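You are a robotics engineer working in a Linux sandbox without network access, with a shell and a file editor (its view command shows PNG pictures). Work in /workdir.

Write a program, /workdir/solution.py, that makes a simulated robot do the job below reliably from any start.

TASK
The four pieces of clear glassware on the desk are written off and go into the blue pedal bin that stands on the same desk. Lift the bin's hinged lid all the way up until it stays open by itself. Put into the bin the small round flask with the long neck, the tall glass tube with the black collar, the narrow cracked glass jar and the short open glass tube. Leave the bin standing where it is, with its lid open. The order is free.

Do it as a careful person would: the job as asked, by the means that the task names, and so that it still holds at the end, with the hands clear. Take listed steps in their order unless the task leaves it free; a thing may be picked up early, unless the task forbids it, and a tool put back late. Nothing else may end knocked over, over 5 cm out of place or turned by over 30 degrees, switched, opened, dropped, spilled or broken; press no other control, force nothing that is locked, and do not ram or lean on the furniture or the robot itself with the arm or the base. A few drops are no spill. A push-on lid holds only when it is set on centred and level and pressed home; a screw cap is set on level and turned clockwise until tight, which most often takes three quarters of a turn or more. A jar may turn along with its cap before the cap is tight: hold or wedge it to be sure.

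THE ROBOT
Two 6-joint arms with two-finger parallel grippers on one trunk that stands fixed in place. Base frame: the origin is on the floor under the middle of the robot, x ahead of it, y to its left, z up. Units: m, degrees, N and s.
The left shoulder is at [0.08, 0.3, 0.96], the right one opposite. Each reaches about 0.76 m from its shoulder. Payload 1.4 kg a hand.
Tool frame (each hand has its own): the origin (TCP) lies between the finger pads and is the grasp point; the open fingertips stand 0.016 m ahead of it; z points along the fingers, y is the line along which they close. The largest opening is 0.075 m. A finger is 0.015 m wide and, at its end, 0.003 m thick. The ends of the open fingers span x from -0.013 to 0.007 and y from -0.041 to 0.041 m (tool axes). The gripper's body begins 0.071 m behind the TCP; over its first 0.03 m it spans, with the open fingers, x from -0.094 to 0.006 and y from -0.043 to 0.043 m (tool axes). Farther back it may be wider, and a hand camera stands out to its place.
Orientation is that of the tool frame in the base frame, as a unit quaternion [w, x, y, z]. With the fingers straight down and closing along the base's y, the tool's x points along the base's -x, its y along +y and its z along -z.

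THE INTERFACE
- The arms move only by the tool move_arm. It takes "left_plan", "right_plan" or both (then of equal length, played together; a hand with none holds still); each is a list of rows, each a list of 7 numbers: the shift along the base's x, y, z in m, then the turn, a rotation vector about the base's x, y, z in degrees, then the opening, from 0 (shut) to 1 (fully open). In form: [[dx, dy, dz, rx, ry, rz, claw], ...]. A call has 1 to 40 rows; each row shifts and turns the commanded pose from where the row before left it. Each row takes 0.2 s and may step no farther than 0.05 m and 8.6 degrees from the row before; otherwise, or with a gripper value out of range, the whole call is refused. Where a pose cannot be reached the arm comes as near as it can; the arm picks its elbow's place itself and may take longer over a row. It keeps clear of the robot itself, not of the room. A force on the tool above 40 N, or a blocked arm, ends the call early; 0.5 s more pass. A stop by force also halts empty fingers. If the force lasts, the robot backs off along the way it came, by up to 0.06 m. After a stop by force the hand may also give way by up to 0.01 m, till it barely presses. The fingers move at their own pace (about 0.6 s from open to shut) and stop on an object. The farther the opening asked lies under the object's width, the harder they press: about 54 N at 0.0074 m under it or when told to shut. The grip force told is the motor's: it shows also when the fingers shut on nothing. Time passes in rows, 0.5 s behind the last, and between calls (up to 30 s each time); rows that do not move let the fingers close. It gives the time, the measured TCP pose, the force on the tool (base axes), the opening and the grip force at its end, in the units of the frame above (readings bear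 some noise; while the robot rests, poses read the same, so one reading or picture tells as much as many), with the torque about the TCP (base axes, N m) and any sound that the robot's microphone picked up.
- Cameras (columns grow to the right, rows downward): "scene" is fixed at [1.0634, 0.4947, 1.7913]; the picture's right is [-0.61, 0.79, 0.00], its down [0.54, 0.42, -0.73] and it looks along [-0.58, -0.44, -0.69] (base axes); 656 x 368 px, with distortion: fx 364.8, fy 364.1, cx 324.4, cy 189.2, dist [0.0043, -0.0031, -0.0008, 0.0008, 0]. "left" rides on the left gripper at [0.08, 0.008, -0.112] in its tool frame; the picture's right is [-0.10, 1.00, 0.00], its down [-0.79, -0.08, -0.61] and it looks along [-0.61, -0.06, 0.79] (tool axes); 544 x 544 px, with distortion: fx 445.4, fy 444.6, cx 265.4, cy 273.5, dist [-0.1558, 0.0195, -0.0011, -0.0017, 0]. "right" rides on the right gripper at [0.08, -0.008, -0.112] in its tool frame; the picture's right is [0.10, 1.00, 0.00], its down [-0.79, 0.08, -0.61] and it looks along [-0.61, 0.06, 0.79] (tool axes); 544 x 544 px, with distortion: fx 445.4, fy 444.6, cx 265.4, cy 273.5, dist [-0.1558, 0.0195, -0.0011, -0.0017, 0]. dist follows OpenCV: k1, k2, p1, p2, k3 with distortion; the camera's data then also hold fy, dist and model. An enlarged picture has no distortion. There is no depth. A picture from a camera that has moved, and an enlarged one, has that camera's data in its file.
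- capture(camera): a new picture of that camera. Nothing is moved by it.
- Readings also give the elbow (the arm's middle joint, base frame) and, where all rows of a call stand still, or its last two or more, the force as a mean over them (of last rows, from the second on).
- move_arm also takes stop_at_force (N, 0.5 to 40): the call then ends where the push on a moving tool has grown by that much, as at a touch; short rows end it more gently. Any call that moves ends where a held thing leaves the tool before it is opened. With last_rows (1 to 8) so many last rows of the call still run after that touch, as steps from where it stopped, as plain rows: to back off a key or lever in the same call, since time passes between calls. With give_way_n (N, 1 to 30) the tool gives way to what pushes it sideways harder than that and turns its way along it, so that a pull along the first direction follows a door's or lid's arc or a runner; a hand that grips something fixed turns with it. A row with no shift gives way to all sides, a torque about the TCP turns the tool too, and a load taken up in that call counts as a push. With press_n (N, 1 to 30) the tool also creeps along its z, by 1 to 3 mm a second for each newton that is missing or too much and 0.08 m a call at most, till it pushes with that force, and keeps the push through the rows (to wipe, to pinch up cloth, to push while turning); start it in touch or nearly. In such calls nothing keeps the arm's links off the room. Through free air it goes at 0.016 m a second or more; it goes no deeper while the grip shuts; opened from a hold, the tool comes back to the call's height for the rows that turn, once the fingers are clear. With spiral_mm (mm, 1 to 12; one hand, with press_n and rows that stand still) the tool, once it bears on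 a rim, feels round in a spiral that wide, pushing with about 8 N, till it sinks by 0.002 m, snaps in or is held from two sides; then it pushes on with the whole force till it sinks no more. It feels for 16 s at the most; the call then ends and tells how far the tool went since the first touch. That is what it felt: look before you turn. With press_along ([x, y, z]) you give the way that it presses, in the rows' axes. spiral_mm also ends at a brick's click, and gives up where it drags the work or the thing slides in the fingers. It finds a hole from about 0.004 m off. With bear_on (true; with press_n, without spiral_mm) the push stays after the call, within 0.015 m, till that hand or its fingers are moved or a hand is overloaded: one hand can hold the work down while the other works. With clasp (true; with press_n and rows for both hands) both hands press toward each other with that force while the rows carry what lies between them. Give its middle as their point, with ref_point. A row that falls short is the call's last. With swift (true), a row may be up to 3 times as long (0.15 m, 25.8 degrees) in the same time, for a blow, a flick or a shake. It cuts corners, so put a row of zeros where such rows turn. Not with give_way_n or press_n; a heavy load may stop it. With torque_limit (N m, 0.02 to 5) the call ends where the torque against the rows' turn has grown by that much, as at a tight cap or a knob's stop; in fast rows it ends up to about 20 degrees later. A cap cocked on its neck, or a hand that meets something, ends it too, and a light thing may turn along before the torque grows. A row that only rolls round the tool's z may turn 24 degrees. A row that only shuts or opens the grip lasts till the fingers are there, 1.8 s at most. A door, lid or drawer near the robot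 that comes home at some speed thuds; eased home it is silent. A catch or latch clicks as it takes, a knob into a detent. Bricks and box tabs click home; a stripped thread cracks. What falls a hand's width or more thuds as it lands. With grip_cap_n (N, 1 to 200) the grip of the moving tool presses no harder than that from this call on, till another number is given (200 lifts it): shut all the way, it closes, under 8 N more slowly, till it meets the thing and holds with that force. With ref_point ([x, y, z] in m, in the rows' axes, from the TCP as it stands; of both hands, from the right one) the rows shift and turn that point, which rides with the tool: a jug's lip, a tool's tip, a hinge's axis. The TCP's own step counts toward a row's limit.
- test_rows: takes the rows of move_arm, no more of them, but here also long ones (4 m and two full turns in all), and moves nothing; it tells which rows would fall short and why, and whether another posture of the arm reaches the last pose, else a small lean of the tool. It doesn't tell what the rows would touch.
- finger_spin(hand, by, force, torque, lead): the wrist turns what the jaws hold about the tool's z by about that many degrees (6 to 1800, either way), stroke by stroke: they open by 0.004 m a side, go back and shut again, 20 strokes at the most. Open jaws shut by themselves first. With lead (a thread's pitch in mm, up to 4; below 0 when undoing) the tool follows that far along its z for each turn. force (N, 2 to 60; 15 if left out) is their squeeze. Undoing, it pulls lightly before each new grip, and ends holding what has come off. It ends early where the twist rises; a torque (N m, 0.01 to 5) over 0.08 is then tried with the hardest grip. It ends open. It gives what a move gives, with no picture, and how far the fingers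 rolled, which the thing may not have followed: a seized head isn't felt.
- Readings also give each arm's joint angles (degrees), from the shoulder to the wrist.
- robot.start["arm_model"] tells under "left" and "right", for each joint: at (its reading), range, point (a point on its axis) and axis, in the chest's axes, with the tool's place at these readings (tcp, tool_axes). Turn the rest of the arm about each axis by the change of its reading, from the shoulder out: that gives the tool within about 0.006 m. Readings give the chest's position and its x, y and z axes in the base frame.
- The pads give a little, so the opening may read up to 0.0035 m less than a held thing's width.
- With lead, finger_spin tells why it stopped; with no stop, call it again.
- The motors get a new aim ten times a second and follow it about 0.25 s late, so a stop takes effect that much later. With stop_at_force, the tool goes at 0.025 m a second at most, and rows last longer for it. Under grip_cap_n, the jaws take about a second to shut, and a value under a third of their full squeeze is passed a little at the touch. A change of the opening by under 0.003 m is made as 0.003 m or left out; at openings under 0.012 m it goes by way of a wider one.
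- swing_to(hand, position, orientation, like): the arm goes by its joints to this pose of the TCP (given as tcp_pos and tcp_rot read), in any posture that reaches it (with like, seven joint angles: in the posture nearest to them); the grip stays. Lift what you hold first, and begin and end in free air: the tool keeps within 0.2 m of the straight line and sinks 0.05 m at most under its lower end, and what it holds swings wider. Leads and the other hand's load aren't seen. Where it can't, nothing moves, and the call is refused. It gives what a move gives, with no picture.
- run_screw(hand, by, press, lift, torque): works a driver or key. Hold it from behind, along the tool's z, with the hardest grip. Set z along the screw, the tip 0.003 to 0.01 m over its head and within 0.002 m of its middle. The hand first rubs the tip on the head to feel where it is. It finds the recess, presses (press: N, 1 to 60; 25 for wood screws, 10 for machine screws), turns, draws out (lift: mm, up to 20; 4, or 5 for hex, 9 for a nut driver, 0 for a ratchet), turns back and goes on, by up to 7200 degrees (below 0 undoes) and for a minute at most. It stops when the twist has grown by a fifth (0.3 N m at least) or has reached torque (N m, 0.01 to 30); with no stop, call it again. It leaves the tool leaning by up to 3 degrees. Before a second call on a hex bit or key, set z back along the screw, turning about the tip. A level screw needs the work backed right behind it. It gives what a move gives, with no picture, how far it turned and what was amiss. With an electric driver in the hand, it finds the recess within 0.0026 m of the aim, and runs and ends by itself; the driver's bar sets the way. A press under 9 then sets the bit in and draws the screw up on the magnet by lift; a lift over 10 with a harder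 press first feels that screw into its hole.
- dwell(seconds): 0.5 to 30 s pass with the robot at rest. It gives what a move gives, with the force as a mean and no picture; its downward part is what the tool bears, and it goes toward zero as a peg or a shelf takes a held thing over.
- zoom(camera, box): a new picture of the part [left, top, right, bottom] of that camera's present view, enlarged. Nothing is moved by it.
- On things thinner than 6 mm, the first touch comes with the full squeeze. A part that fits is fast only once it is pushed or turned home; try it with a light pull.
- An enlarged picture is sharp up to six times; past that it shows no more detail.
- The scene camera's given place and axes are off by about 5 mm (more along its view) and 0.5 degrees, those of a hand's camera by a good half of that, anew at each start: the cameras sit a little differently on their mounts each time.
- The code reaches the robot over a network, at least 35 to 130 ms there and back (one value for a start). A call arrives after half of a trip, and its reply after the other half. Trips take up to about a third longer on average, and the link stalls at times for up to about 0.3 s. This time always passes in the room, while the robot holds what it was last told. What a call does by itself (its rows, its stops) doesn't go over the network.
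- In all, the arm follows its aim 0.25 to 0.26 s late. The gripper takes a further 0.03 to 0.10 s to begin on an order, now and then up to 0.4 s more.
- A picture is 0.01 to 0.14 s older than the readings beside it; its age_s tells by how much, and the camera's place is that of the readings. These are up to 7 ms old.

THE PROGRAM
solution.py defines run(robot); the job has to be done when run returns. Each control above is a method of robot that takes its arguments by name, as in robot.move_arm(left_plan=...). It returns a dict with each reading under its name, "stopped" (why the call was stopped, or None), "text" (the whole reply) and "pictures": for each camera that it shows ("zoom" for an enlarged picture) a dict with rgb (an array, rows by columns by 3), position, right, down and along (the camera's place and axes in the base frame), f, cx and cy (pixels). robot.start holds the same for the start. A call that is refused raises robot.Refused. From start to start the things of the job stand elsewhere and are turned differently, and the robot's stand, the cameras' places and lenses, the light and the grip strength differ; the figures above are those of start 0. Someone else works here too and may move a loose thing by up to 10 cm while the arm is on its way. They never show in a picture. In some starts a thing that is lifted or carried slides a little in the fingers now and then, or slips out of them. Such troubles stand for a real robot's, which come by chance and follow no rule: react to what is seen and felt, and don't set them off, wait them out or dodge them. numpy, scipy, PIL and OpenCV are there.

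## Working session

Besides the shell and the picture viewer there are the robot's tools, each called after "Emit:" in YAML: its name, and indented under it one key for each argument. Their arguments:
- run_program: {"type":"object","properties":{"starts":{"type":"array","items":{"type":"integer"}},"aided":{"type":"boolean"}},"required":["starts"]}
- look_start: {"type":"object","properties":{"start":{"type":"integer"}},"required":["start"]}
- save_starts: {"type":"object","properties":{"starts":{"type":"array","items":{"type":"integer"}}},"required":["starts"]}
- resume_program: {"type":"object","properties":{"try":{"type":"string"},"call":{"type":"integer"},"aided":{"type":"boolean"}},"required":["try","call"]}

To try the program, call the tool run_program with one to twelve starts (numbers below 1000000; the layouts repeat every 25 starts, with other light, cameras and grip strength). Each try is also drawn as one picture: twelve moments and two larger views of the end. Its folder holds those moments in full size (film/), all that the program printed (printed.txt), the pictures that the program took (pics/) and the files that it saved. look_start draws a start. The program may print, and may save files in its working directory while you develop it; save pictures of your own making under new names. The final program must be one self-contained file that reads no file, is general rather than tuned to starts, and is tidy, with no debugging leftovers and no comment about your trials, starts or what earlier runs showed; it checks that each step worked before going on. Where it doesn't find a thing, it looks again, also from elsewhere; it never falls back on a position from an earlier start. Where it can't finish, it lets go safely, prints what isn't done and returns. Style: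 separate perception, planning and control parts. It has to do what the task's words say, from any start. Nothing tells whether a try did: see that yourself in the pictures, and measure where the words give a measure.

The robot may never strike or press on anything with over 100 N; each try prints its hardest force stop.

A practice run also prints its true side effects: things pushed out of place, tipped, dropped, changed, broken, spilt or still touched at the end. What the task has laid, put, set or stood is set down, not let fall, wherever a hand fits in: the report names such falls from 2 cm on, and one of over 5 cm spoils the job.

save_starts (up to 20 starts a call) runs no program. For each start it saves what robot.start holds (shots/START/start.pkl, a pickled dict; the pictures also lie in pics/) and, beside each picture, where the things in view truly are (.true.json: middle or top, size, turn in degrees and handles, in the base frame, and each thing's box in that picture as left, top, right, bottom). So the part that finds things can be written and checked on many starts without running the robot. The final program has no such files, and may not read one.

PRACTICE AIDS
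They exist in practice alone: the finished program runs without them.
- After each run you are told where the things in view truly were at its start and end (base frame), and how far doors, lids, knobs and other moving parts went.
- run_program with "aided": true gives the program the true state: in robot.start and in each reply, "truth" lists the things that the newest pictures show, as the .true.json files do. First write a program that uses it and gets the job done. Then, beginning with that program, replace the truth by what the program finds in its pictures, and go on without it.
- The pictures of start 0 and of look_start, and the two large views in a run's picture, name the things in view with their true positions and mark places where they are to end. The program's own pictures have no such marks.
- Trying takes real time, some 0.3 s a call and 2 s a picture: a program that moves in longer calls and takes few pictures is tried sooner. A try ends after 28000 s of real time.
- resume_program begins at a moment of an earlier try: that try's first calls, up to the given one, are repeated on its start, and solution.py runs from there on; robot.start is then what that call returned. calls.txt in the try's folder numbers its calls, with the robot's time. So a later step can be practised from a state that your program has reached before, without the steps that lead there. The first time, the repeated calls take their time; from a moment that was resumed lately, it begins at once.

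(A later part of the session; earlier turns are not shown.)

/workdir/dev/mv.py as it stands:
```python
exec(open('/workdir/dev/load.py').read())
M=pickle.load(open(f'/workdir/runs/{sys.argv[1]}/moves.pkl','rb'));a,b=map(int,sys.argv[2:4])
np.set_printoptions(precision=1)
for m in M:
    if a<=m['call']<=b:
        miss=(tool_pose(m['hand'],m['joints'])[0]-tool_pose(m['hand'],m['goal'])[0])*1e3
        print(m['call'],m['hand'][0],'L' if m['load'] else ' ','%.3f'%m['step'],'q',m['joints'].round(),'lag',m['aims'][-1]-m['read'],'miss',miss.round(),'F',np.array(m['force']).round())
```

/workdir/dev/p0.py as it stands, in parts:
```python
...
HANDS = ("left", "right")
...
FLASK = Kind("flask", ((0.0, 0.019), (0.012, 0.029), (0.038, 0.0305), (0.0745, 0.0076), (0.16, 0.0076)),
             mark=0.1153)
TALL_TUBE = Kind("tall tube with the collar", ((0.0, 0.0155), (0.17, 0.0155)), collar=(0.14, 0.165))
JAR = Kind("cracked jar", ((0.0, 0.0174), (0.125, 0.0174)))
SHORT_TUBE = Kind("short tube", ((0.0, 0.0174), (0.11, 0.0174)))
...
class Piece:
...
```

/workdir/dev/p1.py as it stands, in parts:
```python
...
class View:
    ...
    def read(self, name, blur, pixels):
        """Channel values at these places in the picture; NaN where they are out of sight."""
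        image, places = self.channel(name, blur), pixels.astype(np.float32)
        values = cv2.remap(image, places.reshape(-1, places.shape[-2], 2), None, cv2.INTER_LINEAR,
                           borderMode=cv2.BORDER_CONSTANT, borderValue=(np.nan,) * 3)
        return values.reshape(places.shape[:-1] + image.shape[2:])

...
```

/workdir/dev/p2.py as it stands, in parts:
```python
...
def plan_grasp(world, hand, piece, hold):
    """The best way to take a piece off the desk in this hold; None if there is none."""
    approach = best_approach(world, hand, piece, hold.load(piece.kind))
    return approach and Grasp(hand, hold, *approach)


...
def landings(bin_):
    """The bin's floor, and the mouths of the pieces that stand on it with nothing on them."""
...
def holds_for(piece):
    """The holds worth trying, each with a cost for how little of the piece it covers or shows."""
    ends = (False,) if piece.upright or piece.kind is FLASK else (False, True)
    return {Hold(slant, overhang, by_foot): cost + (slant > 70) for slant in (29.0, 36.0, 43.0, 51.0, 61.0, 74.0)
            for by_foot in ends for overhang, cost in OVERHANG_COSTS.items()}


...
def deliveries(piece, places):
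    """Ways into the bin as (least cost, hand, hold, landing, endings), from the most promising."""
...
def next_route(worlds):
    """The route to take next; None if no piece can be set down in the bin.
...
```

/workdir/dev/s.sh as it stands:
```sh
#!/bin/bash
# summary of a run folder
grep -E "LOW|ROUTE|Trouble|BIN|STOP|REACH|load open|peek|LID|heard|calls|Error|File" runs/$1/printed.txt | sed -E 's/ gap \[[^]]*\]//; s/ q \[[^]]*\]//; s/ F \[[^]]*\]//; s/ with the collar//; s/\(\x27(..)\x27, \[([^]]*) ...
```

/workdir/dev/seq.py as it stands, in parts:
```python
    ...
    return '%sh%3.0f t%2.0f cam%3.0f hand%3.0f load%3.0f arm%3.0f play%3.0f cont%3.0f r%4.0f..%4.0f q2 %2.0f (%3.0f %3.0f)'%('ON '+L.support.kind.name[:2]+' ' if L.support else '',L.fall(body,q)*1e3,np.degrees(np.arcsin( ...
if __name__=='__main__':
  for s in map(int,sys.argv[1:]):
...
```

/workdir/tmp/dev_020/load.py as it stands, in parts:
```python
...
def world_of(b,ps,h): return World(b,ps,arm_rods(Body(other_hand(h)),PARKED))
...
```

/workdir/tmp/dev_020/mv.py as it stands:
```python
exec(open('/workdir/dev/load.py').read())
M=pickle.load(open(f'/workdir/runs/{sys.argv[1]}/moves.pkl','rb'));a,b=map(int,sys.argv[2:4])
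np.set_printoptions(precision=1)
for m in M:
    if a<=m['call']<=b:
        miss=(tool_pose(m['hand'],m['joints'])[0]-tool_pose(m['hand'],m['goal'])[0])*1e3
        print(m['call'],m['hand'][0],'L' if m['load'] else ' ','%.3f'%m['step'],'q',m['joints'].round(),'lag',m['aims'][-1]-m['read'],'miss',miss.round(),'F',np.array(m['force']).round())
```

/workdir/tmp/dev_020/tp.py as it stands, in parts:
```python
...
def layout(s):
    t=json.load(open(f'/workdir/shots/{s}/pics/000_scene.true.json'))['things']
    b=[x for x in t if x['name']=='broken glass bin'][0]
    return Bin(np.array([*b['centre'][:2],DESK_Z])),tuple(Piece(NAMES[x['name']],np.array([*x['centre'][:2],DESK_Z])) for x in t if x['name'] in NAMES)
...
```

Emit:
run_program:
  starts: [35,26,36,44,34,30]
  aided: true

```text
start 35: the program ran to its end; ended at 1683 s after 540 calls; force stops 0; side effects: volumetric flask was let fall 3 cm into its place; picture: runs/040_start35/film.png
truly, at the start (base frame, m): broken glass bin lid middle [0.64, 0.049, 1.093], turned to -0.0 degrees (shut 0.0, open 94.0); cracked jar middle [0.556, 0.319, 0.792], turned -75.0 degrees; broken glass bin middle [0.64, 0.05, 0.902], turned 0.0 degrees; volumetric flask middle [0.539, -0.282, 0.81], turned 9.0 degrees; corrosion tube middle [0.702, 0.293, 0.785], turned -53.0 degrees; viscometer tube middle [0.715, -0.275, 0.815], turned 21.0 degrees; broken glass bin pedal middle [0.64, -0.1, 0.769], turned to -0.0 degrees (shut 0.0, open 6.0)
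truly, at the end (base frame, m): broken glass bin lid middle [0.641, 0.199, 1.204], turned to 94.0 degrees (shut 0.0, open 94.0); cracked jar middle [0.67, 0.0, 0.976], turned -112.0 degrees; broken glass bin middle [0.64, 0.051, 0.902], turned 0.0 degrees; corrosion tube middle [0.702, 0.293, 0.785], turned -53.0 degrees
truly, parts that move: broken glass bin lid turns from 0 (shut) to 94 (open) degrees: -0 at the start, -0 to 94 on the way, 94 at the end; broken glass bin pedal turns from 0 (shut) to 6 (open) degrees: -0 at the start, -0 to -0 on the way, -0 at the end
found [('ta', 0.41), ('ta', 0.31)] missing ['ta']
   found [('ta', 0.32), ('ta', 0.17), ('ta', -0.09), ('ta', -0.22)] missing ['ta']
   found [] missing ['ta']
   found [] missing ['ta']
   found [] missing ['ta']
   found [] missing ['ta']
   found [] missing ['ta']
   found [('ta', -0.36), ('ta', -0.38)] missing ['ta']
Trouble: no piece is found within reach
   watch lid 94 head -0
   found [('sh', 1.05), ('sh', 1.0), ('sh', 0.38), ('ta', 0.14), ('ta', 0.13), ('ta', 0.08)] missing ['ta']
   found [('ta', -0.16), ('ta', -0.23)] missing ['ta']
   found [('ta', 0.13), ('ta', 0.05)] missing ['ta']
   found [] missing ['ta']
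   found [] missing ['ta']
   found [('ta', 0.12), ('ta', 0.11)] missing ['ta']
   found [('ta', 0.03)] missing ['ta']
   found [('ta', -0.29)] missing ['ta']
   found [('ta', 0.11)] missing ['ta']
   found [('ta', 0.02), ('ta', -0.11), ('ta', -0.49)] missing ['ta']
   found [('ta', 0.37), ('ta', 0.28)] missing ['ta']
   found [('ta', 0.37), ('ta', 0.17), ('ta', -0.11), ('ta', -0.25)] missing ['ta']
   found [] missing ['ta']
   found [('ta', -0.23)] missing ['ta']
   found [] missing ['ta']
   found [] missing ['ta']
   found [] missing ['ta']
   found [('ta', -0.32)] missing ['ta']
Trouble: no piece is found within reach
   watch lid 94 head -1
   found [('sh', 1.06), ('sh', 1.04), ('sh', 0.35), ('ta', 0.19), ('ta', 0.14), ('ta', 0.11)] missing ['ta']
   found [('ta', -0.17), ('ta', -0.19), ('ta', -0.25), ('ta', -0.32)] missing ['ta']
   found [('ta', 0.14), ('ta', 0.03)] missing ['ta']
   found [('ta', 0.28)] missing ['ta']
   found [] missing ['ta']
   found [('ta', 0.12), ('ta', 0.12)] missing ['ta']
   found [('ta', 0.04)] missing ['ta']
   found [('ta', -0.27)] missing ['ta']
   found [] missing ['ta']
   found [('ta', -0.0), ('ta', -0.02), ('ta', -0.41)] missing ['ta']
   found [('ta', 0.43), ('ta', 0.36)] missing ['ta']
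   found [('ta', 0.35), ('ta', 0.21), ('ta', -0.09), ('ta', -0.22)] missing ['ta']
   found [] missing ['ta']
   found [] missing ['ta']
   found [] missing ['ta']
   found [] missing ['ta']
   found [] missing ['ta']
   found [] missing ['ta']
Trouble: no piece is found within reach
   watch lid 94 head -0
The flask is in the bin, let go from 33 mm.
Not done: the tall tube with the collar is not in the bin.
The cracked jar is in the bin, let go from 3 mm.
Not done: the short tube is not in the bin.
The lid stands open.
calls 540 {'move_arm': 1618, 'capture': 183, 'zoom': 116, 'swing_to': 2} T 1678 cpu 971 t 3067

start 26: the program ran to its end; ended at 911 s after 262 calls; force stops 0; side effects: cracked jar was let fall 3 cm into its place; picture: runs/040_start26/film.png
truly, at the start (base frame, m): broken glass bin lid middle [0.59, 0.099, 1.093], turned to -0.0 degrees (shut 0.0, open 94.0); cracked jar middle [0.502, 0.393, 0.792], turned -151.0 degrees; broken glass bin middle [0.59, 0.1, 0.902], turned 0.0 degrees; volumetric flask middle [0.498, -0.259, 0.81], turned 92.0 degrees; corrosion tube middle [0.625, 0.465, 0.785], turned -169.0 degrees; viscometer tube middle [0.489, -0.104, 0.815], turned 161.0 degrees; broken glass bin pedal middle [0.59, -0.05, 0.769], turned to -0.0 degrees (shut 0.0, open 6.0)
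truly, at the end (base frame, m): broken glass bin lid middle [0.591, 0.251, 1.204], turned to 94.0 degrees (shut 0.0, open 94.0); cracked jar middle [0.584, 0.048, 0.816], turned 134.0 degrees; broken glass bin middle [0.592, 0.103, 0.902], turned 0.0 degrees; volumetric flask middle [0.633, 0.162, 0.834], turned -136.0 degrees; corrosion tube middle [0.625, 0.465, 0.785], turned -169.0 degrees; viscometer tube middle [0.643, 0.051, 0.839], turned 151.0 degrees
truly, parts that move: broken glass bin lid turns from 0 (shut) to 94 (open) degrees: -0 at the start, -0 to 94 on the way, 94 at the end; broken glass bin pedal turns from 0 (shut) to 6 (open) degrees: -0 at the start, -0 to -0 on the way, -0 at the end
 61.  37.  56. -44. -56.] F [-10.9, 6.3, -0.8] err [-2, 4, 2] tilt 1 call 172
   bin l rim 38/45 [ 0.3 -0.1  0.7  0.3 -0.4  1.4] [591, 108, 730]
   peek#37 [('cr', [-9, -54, 3], 0, [-3, 6, 3]), ('fl', [39, 58, 1], 0, [-3, 4, 0])]
   watch lid 93 head 1
ROUTE tall tube with the collar left 43.0 0.022 None call 182 T 530
   fit#39 tall  sc 1.33 moved [-10, -3, 1] tilt 0.7 err [-2, -1, 1]
   fit#40 tall  sc 1.27 moved [2, 2, 0] tilt 0.2 err [0, 1, 2]
      slide err [-2, 3, 1]
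   fit#41 tall  sc 1.30 moved [0, 2, 0] tilt 0.6 err [-1, 3, 1]
      slide err [-1, 0, 2]
   fit#42 tall  sc 1.30 moved [-2, 0, 0] tilt 1.1 err [-1, 3, 1]
   shut 0.0294 26.6
      slide err [-2, 2, -4]
   fit#43 tall  sc 1.38 moved [-1, 0, -1] tilt 0.5 err [1, 1, 2]
   load open 29.4 over 18 slant 42
   fit#44 tall  sc 1.26 moved [2, 0, 0] tilt 5.6 err [0, 7, -1]
   load open 29.3 over 17 slant 47
   LOW tall  h 2 plan 10 miss [0, 0, 3] gap [71 70 69] [0, 1, 8] site [53, -52] q [-18.  59.  41.  38.  23.  24.] F [-8.5, 2.2, -1.3] err [-2, 5, 0] tilt 0 call 216
   bin l rim 37/39 [ 0.3 -0.   0.7  0.3 -0.3  1.4] [591, 108, 730]
   peek#46 [('cr', [-8, -53, 5], 0, [-2, 8, 5]), ('fl', [39, 58, 1], 0, [-3, 5, 0]), ('ta', [50, -50, 1], 0, [-2, 7, 1])]
   watch lid 93 head 1
Trouble: no piece is found within reach
   watch lid 93 head 1
   found [('sh', 0.89), ('sh', 0.84), ('sh', 0.31)] missing []
Trouble: no piece is found within reach
   watch lid 93 head 1
   found [('sh', 0.92), ('sh', 0.81), ('sh', 0.34)] missing []
Trouble: no piece is found within reach
   watch lid 93 head 1
   found [('sh', 0.92), ('sh', 0.8), ('sh', 0.33)] missing []
Trouble: no piece is found within reach
   watch lid 93 head 1
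   found [('sh', 0.9), ('sh', 0.84), ('sh', 0.35)] missing []
Trouble: no piece is found within reach
   watch lid 93 head 1
   found [('sh', 0.92), ('sh', 0.85), ('sh', 0.32)] missing []
Trouble: no piece is found within reach
   watch lid 93 head 1
   found [('sh', 0.91), ('sh', 0.8), ('sh', 0.29)] missing []
Trouble: no piece is found within reach
   watch lid 93 head 1
   found [('sh', 0.92), ('sh', 0.86), ('sh', 0.35)] missing []
Trouble: no piece is found within reach
   watch lid 93 head 1
The flask is in the bin, let go from 3 mm.
The tall tube with the collar is in the bin, let go from 3 mm.
The cracked jar is in the bin, let go from 25 mm.
Not done: the short tube is not in the bin.
The lid stands open.
calls 262 {'move_arm': 740, 'capture': 290, 'zoom': 47} T 656 cpu 1013 t 2296

start 36: the program ran to its end; ended at 698 s after 263 calls; force stops 0; side effects: corrosion tube was let fall 2 cm into its place; picture: runs/040_start36/film.png
truly, at the start (base frame, m): broken glass bin lid middle [0.59, -0.151, 1.093], turned to -0.0 degrees (shut 0.0, open 94.0); cracked jar middle [0.596, 0.021, 0.792], turned 83.0 degrees; broken glass bin middle [0.59, -0.15, 0.902], turned 0.0 degrees; volumetric flask middle [0.56, -0.519, 0.81], turned -42.0 degrees; corrosion tube middle [0.578, 0.214, 0.785], turned -116.0 degrees; viscometer tube middle [0.644, -0.481, 0.815], turned -45.0 degrees; broken glass bin pedal middle [0.59, -0.3, 0.769], turned to -0.0 degrees (shut 0.0, open 6.0)
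truly, at the end (base frame, m): broken glass bin lid middle [0.591, -0.001, 1.204], turned to 94.0 degrees (shut 0.0, open 94.0); cracked jar middle [0.636, -0.183, 0.816], turned 76.0 degrees; broken glass bin middle [0.59, -0.149, 0.902], turned -1.0 degrees; corrosion tube middle [0.604, -0.094, 0.809], turned -92.0 degrees; broken glass bin pedal middle [0.588, -0.299, 0.769], turned to -0.0 degrees (shut 0.0, open 6.0)
truly, parts that move: broken glass bin lid turns from 0 (shut) to 94 (open) degrees: -0 at the start, -0 to 94 on the way, 94 at the end; broken glass bin pedal turns from 0 (shut) to 6 (open) degrees: -0 at the start, -0 to -0 on the way, -0 at the end
7 [-0.5  0.1 -0.3  0.4 -0.7  2.3] [590, -150, 731]
   peek#45 [('sh', [12, 57, 0], 0, [-2, 2, 0]), ('cr', [43, -33, 1], 1, [-2, 1, 1])]
   watch lid 94 head -1
ROUTE flask right 43.0 0.022 None call 180 T 463
   fit#47 flask sc 1.23 moved [1, 1, 0] tilt 1.1 err [-3, -5, 0]
   fit#48 flask sc 1.44 moved [1, 2, 0] tilt 0.6 err [-2, -3, 1]
      slide err [0, 0, -2]
   fit#49 flask sc 1.38 moved [1, 0, 1] tilt 0.2 err [-1, -3, 1]
      slide err [-1, 0, -1]
   fit#50 flask sc 1.45 moved [0, 0, 0] tilt 0.3 err [-1, -3, 1]
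   shut 0.015 26.0
      slide err [1, 1, -4]
   fit#51 flask sc 1.28 moved [0, -1, -2] tilt 1.4 err [1, -5, 1]
   load open 15.0 over 20 slant 44
   fit#52 flask sc 1.27 moved [-2, 1, 0] tilt 1.0 err [5, 0, 1]
   load open 14.7 over 21 slant 43
   LOW flask h 12 plan 12 miss [1, 1, 0] gap [70 71 53] [6, 7, 8] site [69, 27] q [ 14.  57.  44.  38. -14. -16.] F [1.9, 1.3, 1.4] err [3, 0, 0] tilt 1 call 209
   bin r rim 34/47 [-0.5  0.1 -0.2  0.4 -0.7  2.3] [590, -150, 731]
   peek#54 [('sh', [12, 57, 0], 0, [-1, 1, 0]), ('cr', [45, -32, 1], 0, [0, 1, 1]), ('fl', [62, 25, 0], 0, [-2, -1, 0])]
   watch lid 94 head -1
ROUTE tall tube with the collar right 61.0 0.013 None call 219 T 568
   fit#56 tall  sc 1.31 moved [2, 2, 1] tilt 1.2 err [-3, -6, 0]
   fit#57 tall  sc 1.41 moved [1, 2, 1] tilt 0.7 err [-2, -4, 1]
      slide err [-1, -2, 0]
   fit#58 tall  sc 1.35 moved [-2, -1, 0] tilt 0.3 err [-4, -5, 1]
      slide err [-1, -1, 0]
   fit#59 tall  sc 1.30 moved [2, 0, 1] tilt 0.7 err [-1, -5, 1]
   shut 0.0293 27.8
      slide err [0, 0, -5]
   fit#60 tall  sc 1.28 moved [-2, 0, 0] tilt 2.6 err [1, -6, 3]
   load open 29.3 over 14 slant 58
   fit#61 tall  sc 1.03 moved [0, -1, 0] tilt 0.9 err [1, -5, -2]
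   load open 29.3 over 14 slant 59
   LOW tall  h 7 plan 11 miss [2, 2, 7] gap [71 70 52] [3, 3, 8] site [-34, 74] q [ 11.  60.  39.  71. -59. -79.] F [3.5, -0.3, 2.2] err [4, -1, 6] tilt 1 call 252
   bin r rim 30/38 [-0.5  0.1 -0.2  0.4 -0.7  2.3] [590, -150, 731]
   peek#63 [('sh', [12, 56, 0], 0, [-2, 1, 0]), ('cr', [44, -35, 0], 0, [-1, -3, 0]), ('fl', [63, 24, 0], 1, [-1, -1, 0]), ('ta', [-42, 77, -1], 0, [0, -1, -1])]
   watch lid 94 head -1
The flask is in the bin, let go from 13 mm.
The tall tube with the collar is in the bin, let go from 7 mm.
The cracked jar is in the bin, let go from 31 mm.
The short tube is in the bin, let go from 29 mm.
The lid stands open.
calls 263 {'move_arm': 819, 'capture': 71, 'zoom': 9} T 698 cpu 257 t 1312

start 44: the program ran to its end; ended at 694 s after 234 calls; force stops 0; side effects: cracked jar was let fall 2 cm into its place; picture: runs/040_start44/film.png
truly, at the start (base frame, m): broken glass bin lid middle [0.59, -0.001, 1.093], turned to -0.0 degrees (shut 0.0, open 94.0); cracked jar middle [0.518, 0.184, 0.792], turned 25.0 degrees; broken glass bin middle [0.59, 0.0, 0.902], turned 0.0 degrees; volumetric flask middle [0.536, -0.285, 0.81], turned -106.0 degrees; corrosion tube middle [0.729, 0.287, 0.785], turned -39.0 degrees; viscometer tube middle [0.661, -0.375, 0.815], turned 61.0 degrees; broken glass bin pedal middle [0.59, -0.15, 0.769], turned to -0.0 degrees (shut 0.0, open 6.0)
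truly, at the end (base frame, m): broken glass bin lid middle [0.591, 0.149, 1.204], turned to 94.0 degrees (shut 0.0, open 94.0); cracked jar middle [0.6, -0.047, 0.816], turned -8.0 degrees; broken glass bin middle [0.59, 0.001, 0.902], turned 0.0 degrees; volumetric flask middle [0.571, 0.066, 0.834], turned -34.0 degrees; corrosion tube middle [0.652, -0.035, 0.979], turned -57.0 degrees; viscometer tube middle [0.651, -0.034, 0.839], turned 65.0 degrees; broken glass bin pedal middle [0.589, -0.149, 0.769], turned to -0.0 degrees (shut 0.0, open 6.0)
truly, parts that move: broken glass bin lid turns from 0 (shut) to 94 (open) degrees: -0 at the start, -0 to 94 on the way, 94 at the end; broken glass bin pedal turns from 0 (shut) to 6 (open) degrees: -0 at the start, -0 to -0 on the way, -0 at the end
, [-21, 64, 1], 0, [-6, 1, 0])]
   watch lid 94 head -0
ROUTE tall tube with the collar right 51.0 0.013 None call 153 T 453
   fit#43 tall  sc 1.24 moved [-11, -9, -2] tilt 1.2 err [-3, -1, -3]
   fit#44 tall  sc 1.12 moved [2, -1, 1] tilt 1.0 err [0, -2, -2]
      slide err [-4, -1, -1]
   fit#45 tall  sc 1.16 moved [0, 1, -1] tilt 0.3 err [0, -2, -3]
      slide err [-1, 0, 2]
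   fit#46 tall  sc 1.31 moved [-1, 3, 1] tilt 0.7 err [0, 1, -2]
   shut 0.0293 28.2
      slide err [-3, 0, -5]
   fit#47 tall  sc 1.40 moved [-1, 0, 0] tilt 0.3 err [1, 1, -1]
   load open 29.3 over 11 slant 50
Trouble: the tall tube with the collar would stay too high over the bin's floor
   fit#48 tall  sc 1.46 moved [1, 2, -3] tilt 1.1 err [-2, 2, -2]
   load open 29.3 over 7 slant 51
   LOW tall  h 13 plan 13 miss [-1, -2, 3] gap [47 71 49] [4, 5, 5] site [64, -32] q [30. 64. 29. 41. 25. 22.] F [11.3, 6.2, -0.6] err [-2, 2, 7] tilt 0 call 183
   bin r rim 29/41 [0.5 0.  0.4 0.7 0.9 0.3] [586, 3, 730]
   peek#50 [('cr', [9, -49, 2], 0, [-5, 1, 2]), ('fl', [-21, 64, 1], 0, [-6, 1, 0]), ('ta', [60, -33, 0], 0, [-5, 4, -1])]
   watch lid 94 head -0
ROUTE short tube left 61.0 0.032 None call 193 T 577
   fit#52 short sc 1.22 moved [-20, -2, -5] tilt 0.7 err [-9, 4, -3]
   fit#53 short sc 1.08 moved [3, -3, -1] tilt 0.7 err [-7, 1, -4]
      slide err [-1, 0, 2]
   fit#54 short sc 1.03 moved [1, 0, 0] tilt 0.5 err [-6, 1, -4]
      slide err [0, 1, 3]
   fit#55 short sc 1.10 moved [0, 3, 0] tilt 0.4 err [-7, 5, -3]
   shut 0.0353 28.9
      slide err [-1, 0, -5]
   fit#56 short sc 1.09 moved [0, -1, 2] tilt 1.5 err [-6, 5, -2]
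   load open 35.3 over 31 slant 61
   fit#57 short sc 0.96 moved [1, 0, 0] tilt 1.2 err [-3, 5, -2]
   load open 35.3 over 31 slant 62
   LOW short h 170 plan 170 miss [-1, 0, 5] gap [52 53 54] [-18, -6, 5] site [61, -35] q [-32.  51.  46.  21. -10.  -6.] F [-4.8, 3.6, 0.5] err [-5, 4, -2] tilt 0 call 224
   bin l rim 36/36 [0.2 0.2 0.3 1.5 0.1 2.6] [586, 3, 730]
   peek#59 [('cr', [5, -48, 4], 0, [-8, 3, 4]), ('fl', [-23, 65, 2], 0, [-7, 2, 1]), ('ta', [56, -35, 3], 0, [-8, 2, 2]), ('sh', [61, -35, 170], 0, [-4, 4, -1])]
   watch lid 94 head -1
The flask is in the bin, let go from 18 mm.
The tall tube with the collar is in the bin, let go from 13 mm.
The cracked jar is in the bin, let go from 38 mm.
The short tube is in the bin, let go from 0 mm.
The lid stands open.
calls 234 {'move_arm': 748, 'capture': 62, 'zoom': 12, 'swing_to': 1} T 694 cpu 329 t 1325

start 34: the program ran to its end; ended at 701 s after 272 calls; force stops 0; side effects: corrosion tube was let fall 3 cm into its place; picture: runs/040_start34/film.png
truly, at the start (base frame, m): broken glass bin lid middle [0.59, 0.149, 1.093], turned to -0.0 degrees (shut 0.0, open 94.0); cracked jar middle [0.579, 0.375, 0.792], turned 105.0 degrees; broken glass bin middle [0.59, 0.15, 0.902], turned 0.0 degrees; volumetric flask middle [0.49, -0.146, 0.81], turned 32.0 degrees; corrosion tube middle [0.611, 0.499, 0.785], turned 23.0 degrees; viscometer tube middle [0.656, -0.028, 0.815], turned -33.0 degrees; broken glass bin pedal middle [0.59, 0.0, 0.769], turned to -0.0 degrees (shut 0.0, open 6.0)
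truly, at the end (base frame, m): broken glass bin lid middle [0.59, 0.298, 1.204], turned to 94.0 degrees (shut 0.0, open 94.0); cracked jar middle [0.628, 0.198, 0.816], turned 151.0 degrees; broken glass bin middle [0.59, 0.15, 0.902], turned 0.0 degrees; volumetric flask middle [0.66, 0.146, 0.834], turned 102.0 degrees; corrosion tube middle [0.615, 0.1, 0.809], turned -73.0 degrees; viscometer tube middle [0.557, 0.084, 0.839], turned -141.0 degrees
truly, parts that move: broken glass bin lid turns from 0 (shut) to 94 (open) degrees: -0 at the start, -0 to 94 on the way, 94 at the end; broken glass bin pedal turns from 0 (shut) to 6 (open) degrees: -0 at the start, -0 to -0 on the way, -0 at the end
iss [1, 0, -1] gap [71 70 69] [0, 2, 7] site [71, -6] q [-21.  60.  38.  40. -32. -32.] F [-2.2, -0.5, 0.1] err [10, -7, 0] tilt 2 call 194
   bin l rim 32/45 [-1.   0.1 -0.4 -1.9 -1.  -2.2] [598, 146, 731]
   peek#50 [('sh', [19, -48, 11], 0, [1, -1, 10]), ('cr', [34, 48, 8], 0, [3, -4, 8]), ('fl', [65, -5, 2], 0, [4, -4, 2])]
   watch lid 93 head -0
ROUTE tall tube with the collar right 74.0 0.032 [ 0.543 -0.129  0.731] call 204 T 537
   fit#52 tall  sc 1.31 moved [4, -6, -3] tilt 0.2 err [2, -4, -3]
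   fit#53 tall  sc 1.18 moved [1, -4, 3] tilt 0.7 err [4, -7, 0]
      slide err [-2, 1, 0]
   fit#54 tall  sc 1.14 moved [-1, 1, 0] tilt 0.4 err [3, -5, 0]
      slide err [-1, 0, 0]
   fit#55 tall  sc 1.17 moved [0, 1, 1] tilt 0.5 err [3, -4, 1]
   shut 0.0299 27.6
      slide err [-1, 0, -6]
   fit#56 tall  sc 1.20 moved [0, 0, -2] tilt 1.8 err [3, -4, 3]
   load open 29.9 over 31 slant 75
   fit#57 tall  sc 1.23 moved [-1, -1, 0] tilt 0.9 err [0, -5, 2]
   load open 29.9 over 31 slant 76
   LOW tall  h 0 plan 4 miss [0, 1, 2] F [-0.4, -0.3, 2.3] err [-1, -6, 1] tilt 0 call 225
      slide err [-1, 1, 1]
   watch lid 93 head -0
ROUTE tall tube with the collar left 51.0 0.022 None call 230 T 594
   fit#59 tall  sc 1.34 moved [7, -4, 3] tilt 0.6 err [4, -11, 4]
   fit#60 tall  sc 1.32 moved [1, 3, 0] tilt 0.5 err [5, -8, 4]
      slide err [-3, 1, 0]
   fit#61 tall  sc 1.41 moved [0, 1, 0] tilt 0.9 err [4, -7, 4]
      slide err [0, 0, -1]
   fit#62 tall  sc 1.36 moved [-1, 1, 0] tilt 1.2 err [4, -7, 4]
   shut 0.0314 28.5
      slide err [0, 0, -10]
   fit#63 tall  sc 1.37 moved [-1, 0, 1] tilt 1.0 err [5, -8, 6]
   load open 31.4 over 24 slant 49
   fit#64 tall  sc 1.36 moved [2, -3, -4] tilt 2.1 err [10, -4, -3]
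   load open 31.4 over 21 slant 51
   LOW tall  h 0 plan 8 miss [-1, 1, 2] gap [70 71 52] [1, 1, 5] site [-34, -70] q [-12.  61.  36.  69.  50.  74.] F [-6.5, 0.5, -0.8] err [8, -8, -1] tilt 1 call 262
   bin l rim 27/44 [-0.9  0.1 -0.4 -1.9 -1.1 -2.2] [597, 146, 731]
   peek#66 [('sh', [18, -49, 12], 0, [0, -2, 12]), ('cr', [33, 46, 9], 0, [3, -6, 9]), ('fl', [65, -7, 3], 1, [3, -6, 3]), ('ta', [-38, -65, 2], 0, [3, -3, 1])]
   watch lid 93 head -0
The flask is in the bin, let go from 14 mm.
The tall tube with the collar is in the bin, let go from 0 mm.
The cracked jar is in the bin, let go from 31 mm.
The short tube is in the bin, let go from 32 mm.
The lid stands open.
calls 272 {'move_arm': 798, 'capture': 75, 'zoom': 7} T 700 cpu 268 t 1302

start 30: the program ran to its end; ended at 910 s after 308 calls; force stops 0; side effects: cracked jar was let fall 3 cm into its place; picture: runs/040_start30/film.png
truly, at the start (base frame, m): broken glass bin lid middle [0.59, 0.049, 1.093], turned to -0.0 degrees (shut 0.0, open 94.0); cracked jar middle [0.482, 0.331, 0.792], turned 87.0 degrees; broken glass bin middle [0.59, 0.05, 0.902], turned 0.0 degrees; volumetric flask middle [0.552, -0.22, 0.81], turned -127.0 degrees; corrosion tube middle [0.664, 0.366, 0.785], turned -170.0 degrees; viscometer tube middle [0.737, -0.246, 0.815], turned -109.0 degrees; broken glass bin pedal middle [0.59, -0.1, 0.769], turned to -0.0 degrees (shut 0.0, open 6.0)
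truly, at the end (base frame, m): broken glass bin lid middle [0.59, 0.198, 1.204], turned to 94.0 degrees (shut 0.0, open 94.0); cracked jar middle [0.612, -0.001, 0.816], turned 6.0 degrees; broken glass bin middle [0.59, 0.05, 0.902], turned 0.0 degrees; volumetric flask middle [0.55, -0.021, 0.834], turned -139.0 degrees; corrosion tube middle [0.641, 0.107, 0.979], turned -124.0 degrees; viscometer tube middle [0.636, 0.108, 0.839], turned -32.0 degrees; broken glass bin pedal middle [0.59, -0.1, 0.769], turned to -0.0 degrees (shut 0.0, open 6.0)
truly, parts that move: broken glass bin lid turns from 0 (shut) to 94 (open) degrees: -0 at the start, -0 to 94 on the way, 94 at the end; broken glass bin pedal turns from 0 (shut) to 6 (open) degrees: -0 at the start, -0 to -0 on the way, -0 at the end
t 0.5 err [3, 1, 3]
      slide err [-1, -2, 3]
   fit#56 tall  sc 1.50 moved [-2, 0, 0] tilt 0.7 err [0, 3, 3]
      slide err [1, 0, 2]
   fit#57 tall  sc 1.51 moved [-1, -1, 0] tilt 0.4 err [0, 1, 3]
   shut 0.0301 26.5
      slide err [0, 1, -4]
   fit#58 tall  sc 1.52 moved [-1, 0, 0] tilt 0.4 err [0, 1, 4]
   load open 30.0 over 19 slant 51
   fit#59 tall  sc 1.44 moved [0, 1, 0] tilt 0.6 err [2, 6, 0]
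   load open 30.0 over 20 slant 50
   LOW tall  h 18 plan 12 miss [1, -1, 6] gap [47 49 51] [7, 8, 8] site [47, 57] q [-26.  62.  33.  52. -40. -45.] F [1.9, -1.1, 0.9] err [-1, 6, 1] tilt 0 call 236
   bin l rim 35/37 [ 0.6  0.2  0.1  1.2 -0.1 -0.1] [590, 55, 730]
   peek#61 [('cr', [19, -52, 2], 0, [-3, 4, 1]), ('fl', [-41, -70, 3], 0, [-1, 7, 2]), ('ta', [42, 58, 4], 0, [-4, 5, 3])]
   watch lid 93 head 1
ROUTE short tube left 61.0 0.032 None call 247 T 733
   fit#63 short sc 1.24 moved [-5, 7, -2] tilt 0.6 err [-6, 8, -1]
   fit#64 short sc 1.03 moved [0, -2, -1] tilt 0.3 err [-6, 5, -1]
      slide err [1, 0, 0]
   fit#65 short sc 1.12 moved [2, 0, 0] tilt 0.9 err [-5, 5, -1]
      slide err [0, 1, 1]
   fit#66 short sc 1.15 moved [0, 1, 1] tilt 0.5 err [-5, 6, 0]
   shut 0.0352 27.1
      slide err [1, 1, 0]
   fit#67 short sc 1.13 moved [-1, -1, 1] tilt 0.9 err [-5, 8, 1]
   load open 35.2 over 32 slant 61
   fit#68 short sc 1.07 moved [4, 6, -1] tilt 2.5 err [0, 7, 0]
   load open 33.0 over 34 slant 64
   LOW short h 185 plan 174 miss [0, 0, 14] gap [52 53 49] [-6, 5, 6] site [46, 57] q [-31.  59.  24.  57. -56. -47.] F [-5.2, 2.7, -1.7] err [-1, 7, 2] tilt 2 call 277
Trouble: the short tube has stopped 11 mm from where it was to stand
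   fit#69 short sc 1.09 moved [0, -1, -1] tilt 0.2 err [1, 7, 1]
   load open 33.0 over 33 slant 64
   LOW short h 177 plan 174 miss [1, -1, 8] gap [52 53 49] [-14, -3, 8] site [47, 56] q [-31.  59.  27.  54. -56. -46.] F [-6.0, 4.0, -1.9] err [-1, 7, 0] tilt 1 call 297
   bin l rim 36/37 [ 0.6  0.2  0.1  1.2 -0.1 -0.1] [590, 55, 730]
   peek#71 [('cr', [19, -50, 3], 0, [-3, 6, 2]), ('fl', [-40, -71, 3], 0, [-1, 6, 2]), ('ta', [42, 58, 8], 0, [-4, 5, 7]), ('sh', [47, 56, 174], 0, [-3, 4, 3])]
   watch lid 93 head 1
The flask is in the bin, let go from 15 mm.
The tall tube with the collar is in the bin, let go from 18 mm.
The cracked jar is in the bin, let go from 41 mm.
The short tube is in the bin, let go from 3 mm.
The lid stands open.
calls 308 {'move_arm': 1064, 'capture': 82, 'zoom': 6} T 910 cpu 457 t 1803
```

```bash
cd /workdir; dev/s.sh 040_start35 | head -40; dev/s.sh 040_start26 | head -24; grep -n -B3 -A22 "ROUTE tall" runs/040_start35/printed.txt | cut -c1-170 | head -70
```

```text
LID right call 23 T 64
ROUTE flask right 36.0 0.032 [ 0.54  -0.147  0.731] call 37 T 114
     over 3/38 -1/37
   LOW flask h -3 plan 1 miss [0, 1, 2] err [0, 3, -2] tilt 0 call 59
Trouble: the flask has slid to the fingers' ends
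ROUTE flask right 29.0 0.032 [ 0.54  -0.147  0.731] call 64 T 176
     over 33/29 34/29
   LOW flask h -2 plan 4 miss [0, 1, 1] err [-1, 4, -2] tilt 0 call 86
ROUTE flask left 51.0 0.007 None call 91 T 242
   peek#33 []
     over 9/50 8/52
   LOW flask h 32 plan 30 miss [-3, 1, -4] [0, 0, 0] site [28, -58] err [-2, -2, 1] tilt 3 call 128
   peek#41 [fl(30, -54, 1;0)]
ROUTE tall tube right 61.0 0.032 [ 0.54  -0.197  0.731] call 138 T 378
     over 15/61 15/62
   LOW tall  h -2 plan 4 miss [-2, -1, -1] err [-2, 2, -1] tilt 1 call 158
ROUTE tall tube left 61.0 0.007 None call 163 T 445
     over 7/60 7/61
   LOW tall  h 29 plan 27 miss [-2, -2, 5] [3, 5, 6] site [58, 38] err [1, 0, -2] tilt 3 call 195
   STOP stopped in row 1 (left hand): the arm was blocked (forearm on something outside); the comm call 196
Trouble: the left arm stopped: stopped in row 1 (left hand): the arm was blocked (forearm on something outside); the commanded pose is now the measure
   peek#58 [fl(29, -54, 1;0)]
ROUTE cracked jar left 61.0 0.032 None call 241 T 698
     over 32/62 31/61
   LOW crack h 163 plan 160 miss [2, 0, 6] [-15, -1, 7] site [33, -55] err [0, 0, 2] tilt 1 call 271
   peek#68 [fl(29, -54, 1;0), cr(28, -52, 161;0)]
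Trouble: no piece is found within reach
Trouble: no piece is found within reach
Trouble: no piece is found within reach
Trouble: no piece is found within reach
Trouble: no piece is found within reach
Trouble: no piece is found within reach
Trouble: no piece is found within reach
calls 540 {'move_arm': 1618, 'capture': 183, 'zoom': 116, 'swing_to': 2} T 1678 cpu 971 t 3067
LID right call 47 T 141
   BIN moved 3.6 [592, 101]
ROUTE cracked jar left 43.0 0.013 None call 62 T 193
   peek#11 []
     over 13/43 13/42
   LOW crack h 25 plan 27 miss [-3, 0, -2] [4, 4, 5] site [-9, -60] err [-2, 0, -1] tilt 3 call 103
   peek#21 [cr(-8, -53, 2;0)]
ROUTE flask right 36.0 0.032 [ 0.491 -0.192  0.73 ] call 113 T 328
     over 31/36 30/36
   LOW flask h -3 plan 4 miss [0, -1, 0] err [3, 4, -4] tilt 0 call 134
ROUTE flask left 51.0 0.013 None call 139 T 403
     over 12/50 10/50
   LOW flask h 2 plan 9 miss [0, -1, 5] [2, 3, 8] site [41, 58] err [-2, 4, 2] tilt 1 call 172
   peek#37 [cr(-9, -54, 3;0), fl(39, 58, 1;0)]
ROUTE tall tube left 43.0 0.022 None call 182 T 530
     over 18/42 17/47
   LOW tall  h 2 plan 10 miss [0, 0, 3] [0, 1, 8] site [53, -52] err [-2, 5, 0] tilt 0 call 216
   peek#46 [cr(-8, -53, 5;0), fl(39, 58, 1;0), ta(50, -50, 1;0)]
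Trouble: no piece is found within reach
Trouble: no piece is found within reach
Trouble: no piece is found within reach
Trouble: no piece is found within reach
Trouble: no piece is found within reach
Trouble: no piece is found within reach
80-   bin l rim 32/33 [0.5 0.4 0.  0.6 2.  6.4] [640, 53, 731]
81-   peek#41 [('fl', [30, -54, 1], 0, [-1, 3, 0])]
82-   watch lid 94 head -0
83:ROUTE tall tube with the collar right 61.0 0.032 [ 0.54  -0.197  0.731] call 138 T 378
84-   fit#43 tall  sc 1.23 moved [8, 9, -3] tilt 0.3 err [-1, 4, -3]
85-   fit#44 tall  sc 1.48 moved [1, 0, 1] tilt 0.3 err [1, 4, -2]
86-      slide err [-1, 0, 0]
87-   fit#45 tall  sc 1.31 moved [-2, 0, 0] tilt 0.4 err [-1, 5, -2]
88-      slide err [1, -2, 0]
89-   fit#46 tall  sc 1.02 moved [3, -1, 1] tilt 0.4 err [1, 3, -1]
90-   shut 0.0294 30.8
91-      slide err [-1, 0, -8]
92-   fit#47 tall  sc 1.25 moved [-5, 0, -18] tilt 0.4 err [0, 2, 1]
93-   load open 29.1 over 15 slant 61
94-   fit#48 tall  sc 1.42 moved [-1, 0, 0] tilt 0.4 err [-1, 5, -1]
95-   load open 29.1 over 15 slant 62
96-   LOW tall  h -2 plan 4 miss [-2, -1, -1] F [0.4, 0.4, 1.3] err [-2, 2, -1] tilt 1 call 158
97-      slide err [1, 0, 2]
98-   watch lid 94 head -1
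99:ROUTE tall tube with the collar left 61.0 0.007 None call 163 T 445
100-   fit#50 tall  sc 1.25 moved [-1, -6, 0] tilt 0.8 err [-6, -4, 1]
101-   fit#51 tall  sc 1.30 moved [1, 5, 2] tilt 0.6 err [-4, 0, 3]
102-      slide err [-2, 2, 3]
103-   fit#52 tall  sc 1.44 moved [0, -1, 0] tilt 1.6 err [-2, -1, 3]
104-      slide err [-2, 1, 1]
105-   fit#53 tall  sc 1.46 moved [-1, -2, 0] tilt 0.9 err [-4, -4, 3]
106-      slide err [-2, 0, 1]
107-   fit#54 tall  sc 1.46 moved [0, -1, 0] tilt 0.1 err [-4, -4, 4]
108-   shut 0.0309 30.6
109-      slide err [-2, 1, -8]
110-   fit#55 tall  sc 1.44 moved [0, -1, 1] tilt 1.0 err [-2, -5, 5]
111-   load open 30.9 over 7 slant 60
112-   fit#56 tall  sc 1.42 moved [0, 0, -1] tilt 0.2 err [5, 3, 0]
113-   load open 30.9 over 7 slant 61
114-   LOW tall  h 29 plan 27 miss [-2, -2, 5] gap [63 62 49] [3, 5, 6] site [58, 38] q [-23.  67.  23.  37. -26. -19.] F [-5.4, 2.4, -1.7] err [1, 0, -2] tilt 3 call 195
115-   STOP stopped in row 1 (left hand): the arm was blocked (forearm on something outside); the comm call 196
116-Trouble: the left arm stopped: stopped in row 1 (left hand): the arm was blocked (forearm on something outside); the commanded pose is now the measured one
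117-   bin l rim 31/33 [0.5 0.4 0.1 0.6 2.  6.4] [640, 53, 731]
118-   peek#58 [('fl', [29, -54, 1], 0, [-1, 3, 0])]
119-   watch lid 94 head -1
120-   found [('ta', 0.24), ('ta', 0.15), ('ta', 0.12), ('ta', 0.11), ('ta', 0.06)] missing ['ta']
121-   found [('ta', -0.17), ('ta', -0.23)] missing ['ta']
```

View /workdir/runs/040_start35/film.png

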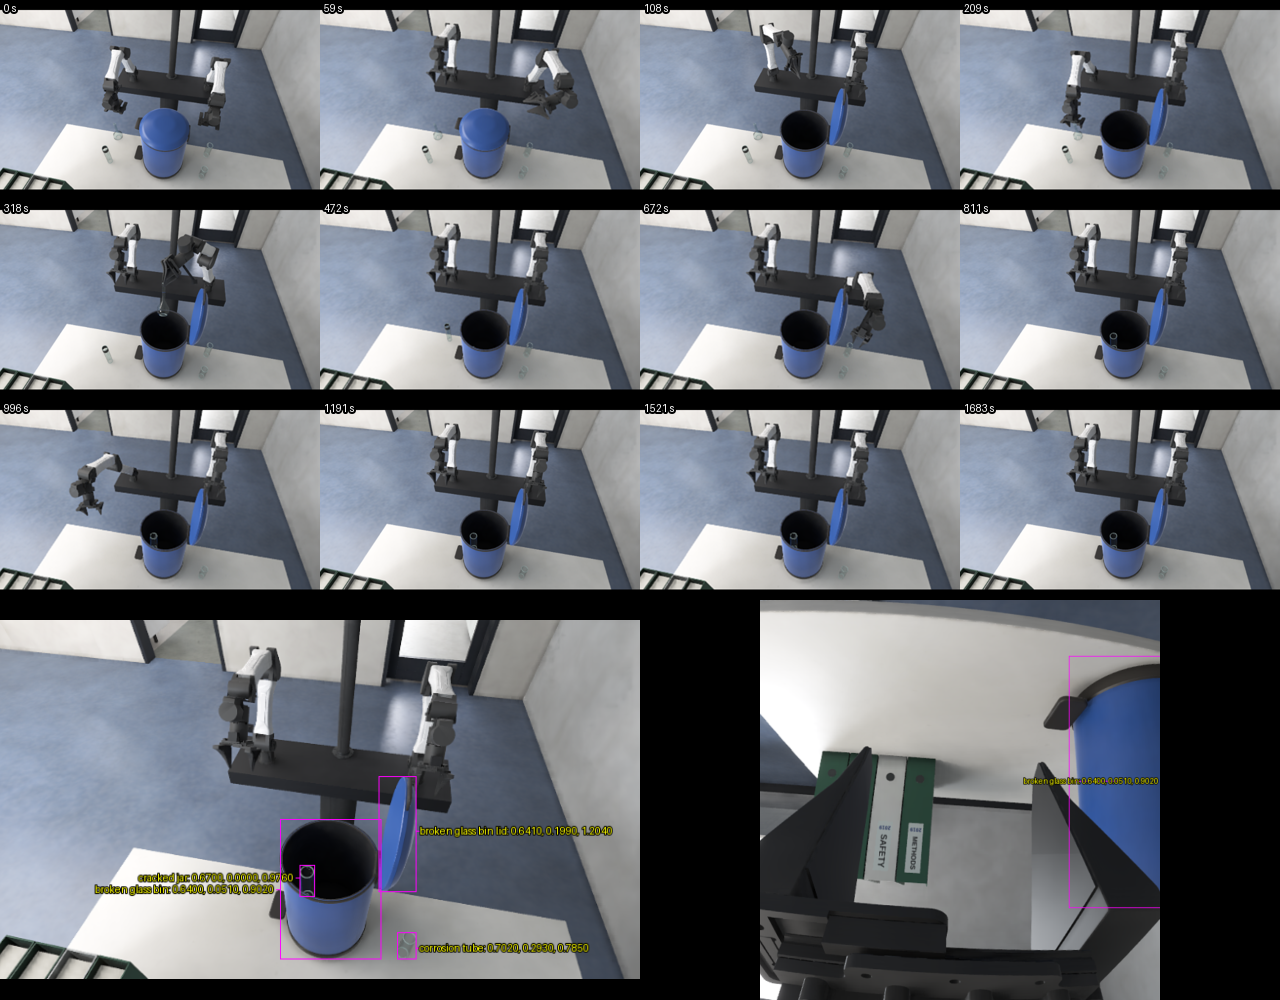

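```bash
cd /workdir && sed -n 194,200p runs/040_start35/calls.txt | cut -c1-150; python3 dev/mv.py 040_start35 190 204; head -30 runs/040_start26/printed.txt | cut -c1-170; cat > dev/t.py <<'E'
exec(open('/workdir/dev/seq.py').read().split("if __name__")[0])
b,ps=layout(1);b=replace(b,lid=94,foot=np.array([.591,.108,.73]));print(b.foot)
fl=Piece(FLASK,b.floor+[.039,.058,0]);ta=Piece(TALL_TUBE,b.floor+[.05,-.05,0]);jar=Piece(JAR,b.floor+[-.008,-.053,0])
bb=replace(b,contents=(fl,ta,jar));sh=[p for p in ps if p.kind is SHORT_TUBE][0]
W={h:world_of(bb,(sh,),h) for h in HANDS}
print([(h.slant,h.overhang) for h in holds_for(sh) if plan_grasp(W['left'],'left',sh,h)])
print([(round(d[0]),d[1][0],d[2].slant,d[2].overhang,d[3].support and d[3].support.kind.name[:2]) for d in deliveries(sh,landings(bb))][:12])
print(next_route(W))
E
OPENBLAS_NUM_THREADS=1 python3 dev/t.py
```

```text
194 530.2 s move_arm
195 530.3 s capture
196 531.2 s move_arm
197 539.9 s move_arm
198 542.5 s move_arm
199 542.6 s capture
200 544.1 s swing_to
190 l L 0.009 q [-24.  60.  29.  33. -30. -22.] lag [-0.   0.8 -1.3 -0.5 -0.4  0.2] miss [-4.  1.  2.] F [0. 0. 0.]
191 l L 0.009 q [-24.  63.  28.  34. -30. -22.] lag [ 0.   0.4 -1.6 -0.1 -0.4  0. ] miss [-3.  3. -4.] F [ 3. -1. -0.]
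192 l L 0.009 q [-23.  64.  27.  35. -27. -20.] lag [ 0.1  1.6 -3.1  0.8  0.3  0.2] miss [-3.  2.  2.] F [-5.  2. -2.]
193 l L 0.009 q [-23.  66.  25.  36. -26. -19.] lag [ 0.   1.1 -1.7  0.1  0.2  0.3] miss [-2.  3.  4.] F [-7.  2. -2.]
194 l L 0.009 q [-23.  67.  23.  37. -26. -19.] lag [-0.1 -0.   0.7 -1.5  0.  -0. ] miss [-2. -2.  5.] F [-5.  2. -2.]
198 l   0.009 q [-23.  21.  35.  54.  -3. -20.] lag [ 0.5  0.1 -2.   0.9  0.7 -0.4] miss [-3. -0. -2.] F [-1. -0. -3.]
201 l   0.044 q [-34.  44.  28.  71. -14. 112.] lag [ 0.1  0.6 -2.1  1.2  0.2  0.1] miss [ 1.  1. -7.] F [ 6. -5.  3.]
203 l   0.044 q [-38.  27.  45.  68. -17.  95.] lag [-0.1 -1.1  1.  -0.8 -0.1 -0.3] miss [-2.  1.  1.] F [ 8. -6.  8.]
204 l   0.044 q [  0. -28. 118.  55.  -0.   0.] lag [ 0.1 -0.5  0.5 -0.3  0.4 -0.5] miss [-2.  1.  3.] F [ 0. -1.  3.]
   watch lid 0 head -0
   found [('ta', 1.4), ('fl', 1.11), ('sh', 0.95), ('cr', 0.88), ('sh', 0.66), ('ta', 0.54)] missing ['cr']
   bin r body 48/48 [-0.   0.1  0.1 -0.6  0.3 -1.6] [593, 101, 730]
   bin r body 43/46 [ 0.   0.1  0.1 -0.8  0.5 -1.5] [594, 100, 730]
   bin r body 45/48 [ 0.1  0.2  0.1 -0.8  0.5 -1.4] [594, 100, 730]
   bin l body 46/50 [ 0.2  0.4  0.5  0.2 -0.8  1.1] [590, 104, 731]
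   bin l body 45/47 [ 0.4  0.1  0.4  0.7 -0.6  1.2] [589, 105, 731]
   bin l body 39/47 [ 0.4  0.   0.4  0.7 -0.5  1.2] [589, 105, 731]
   found [('cr', 0.84), ('cr', 0.46), ('cr', 0.41), ('cr', 0.34), ('cr', 0.18)] missing ['cr']
   found [('cr', 0.38), ('cr', 0.37), ('cr', 0.32), ('cr', 0.31)] missing ['cr']
   found [('cr', 0.64)] missing ['cr']
   found [('cr', 0.26), ('cr', 0.23)] missing ['cr']
   found [('cr', 0.38), ('cr', 0.37)] missing ['cr']
   found [('cr', 0.06), ('cr', -0.02), ('cr', -0.16), ('cr', -0.18)] missing ['cr']
   found [('cr', 0.53), ('cr', 0.39)] missing ['cr']
   found [('cr', -0.25), ('cr', -0.28)] missing ['cr']
   found [('cr', 0.16)] missing ['cr']
   found [('cr', -0.17), ('cr', -0.2), ('cr', -0.31), ('cr', -0.32)] missing ['cr']
   found [('cr', 0.8), ('cr', 0.67), ('cr', 0.51)] missing []
   found [] missing []
   watch lid 0 head -1
LID right call 47 T 141
   shut 0.0 30.2
      slide err [-2, 0, -1]
      slide err [-1, -3, 0]
      slide err [-1, -3, 0]
   BIN moved 3.6 [592, 101]
   watch lid 22 head -15
   watch lid 93 head 1
      slide err [-3, 4, -3]
[0.591 0.108 0.73 ]
[(51.0, 0.013), (51.0, 0.022), (51.0, 0.032), (61.0, 0.001), (61.0, 0.007), (61.0, 0.013), (61.0, 0.022), (61.0, 0.032)]
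[(70, 'l', 51.0, 0.032, 'ta'), (70, 'l', 61.0, 0.032, 'ta'), (73, 'l', 61.0, 0.022, 'ta'), (73, 'l', 51.0, 0.022, 'ta'), (77, 'l', 74.0, 0.022, 'ta'), (83, 'l', 74.0, 0.032, 'ta'), (85, 'l', 61.0, 0.013, 'ta'), (85, 'l', 51.0, 0.013, 'ta'), (86, 'l', 74.0, 0.013, 'ta'), (90, 'l', 43.0, 0.032, 'ta'), (103, 'l', 43.0, 0.022, 'ta'), (115, 'l', 61.0, 0.007, 'ta')]
Route(kind=Kind(name='short tube', profile=((0.0, 0.0174), (0.11, 0.0174)), collar=(), mark=None), grasp=Grasp(hand='left', hold=Hold(slant=61.0, overhang=0.032, by_foot=False), axes=array([[-0.142, -0.956,  0.256],
       [-0.464,  0.293,  0.836],
       [-0.875,  0.   , -0.485]]), cost=np.float64(7.41850995155927)), cost=np.float64(77.6285258347814), spot=None, least=np.float64(70.21001588322213))
```

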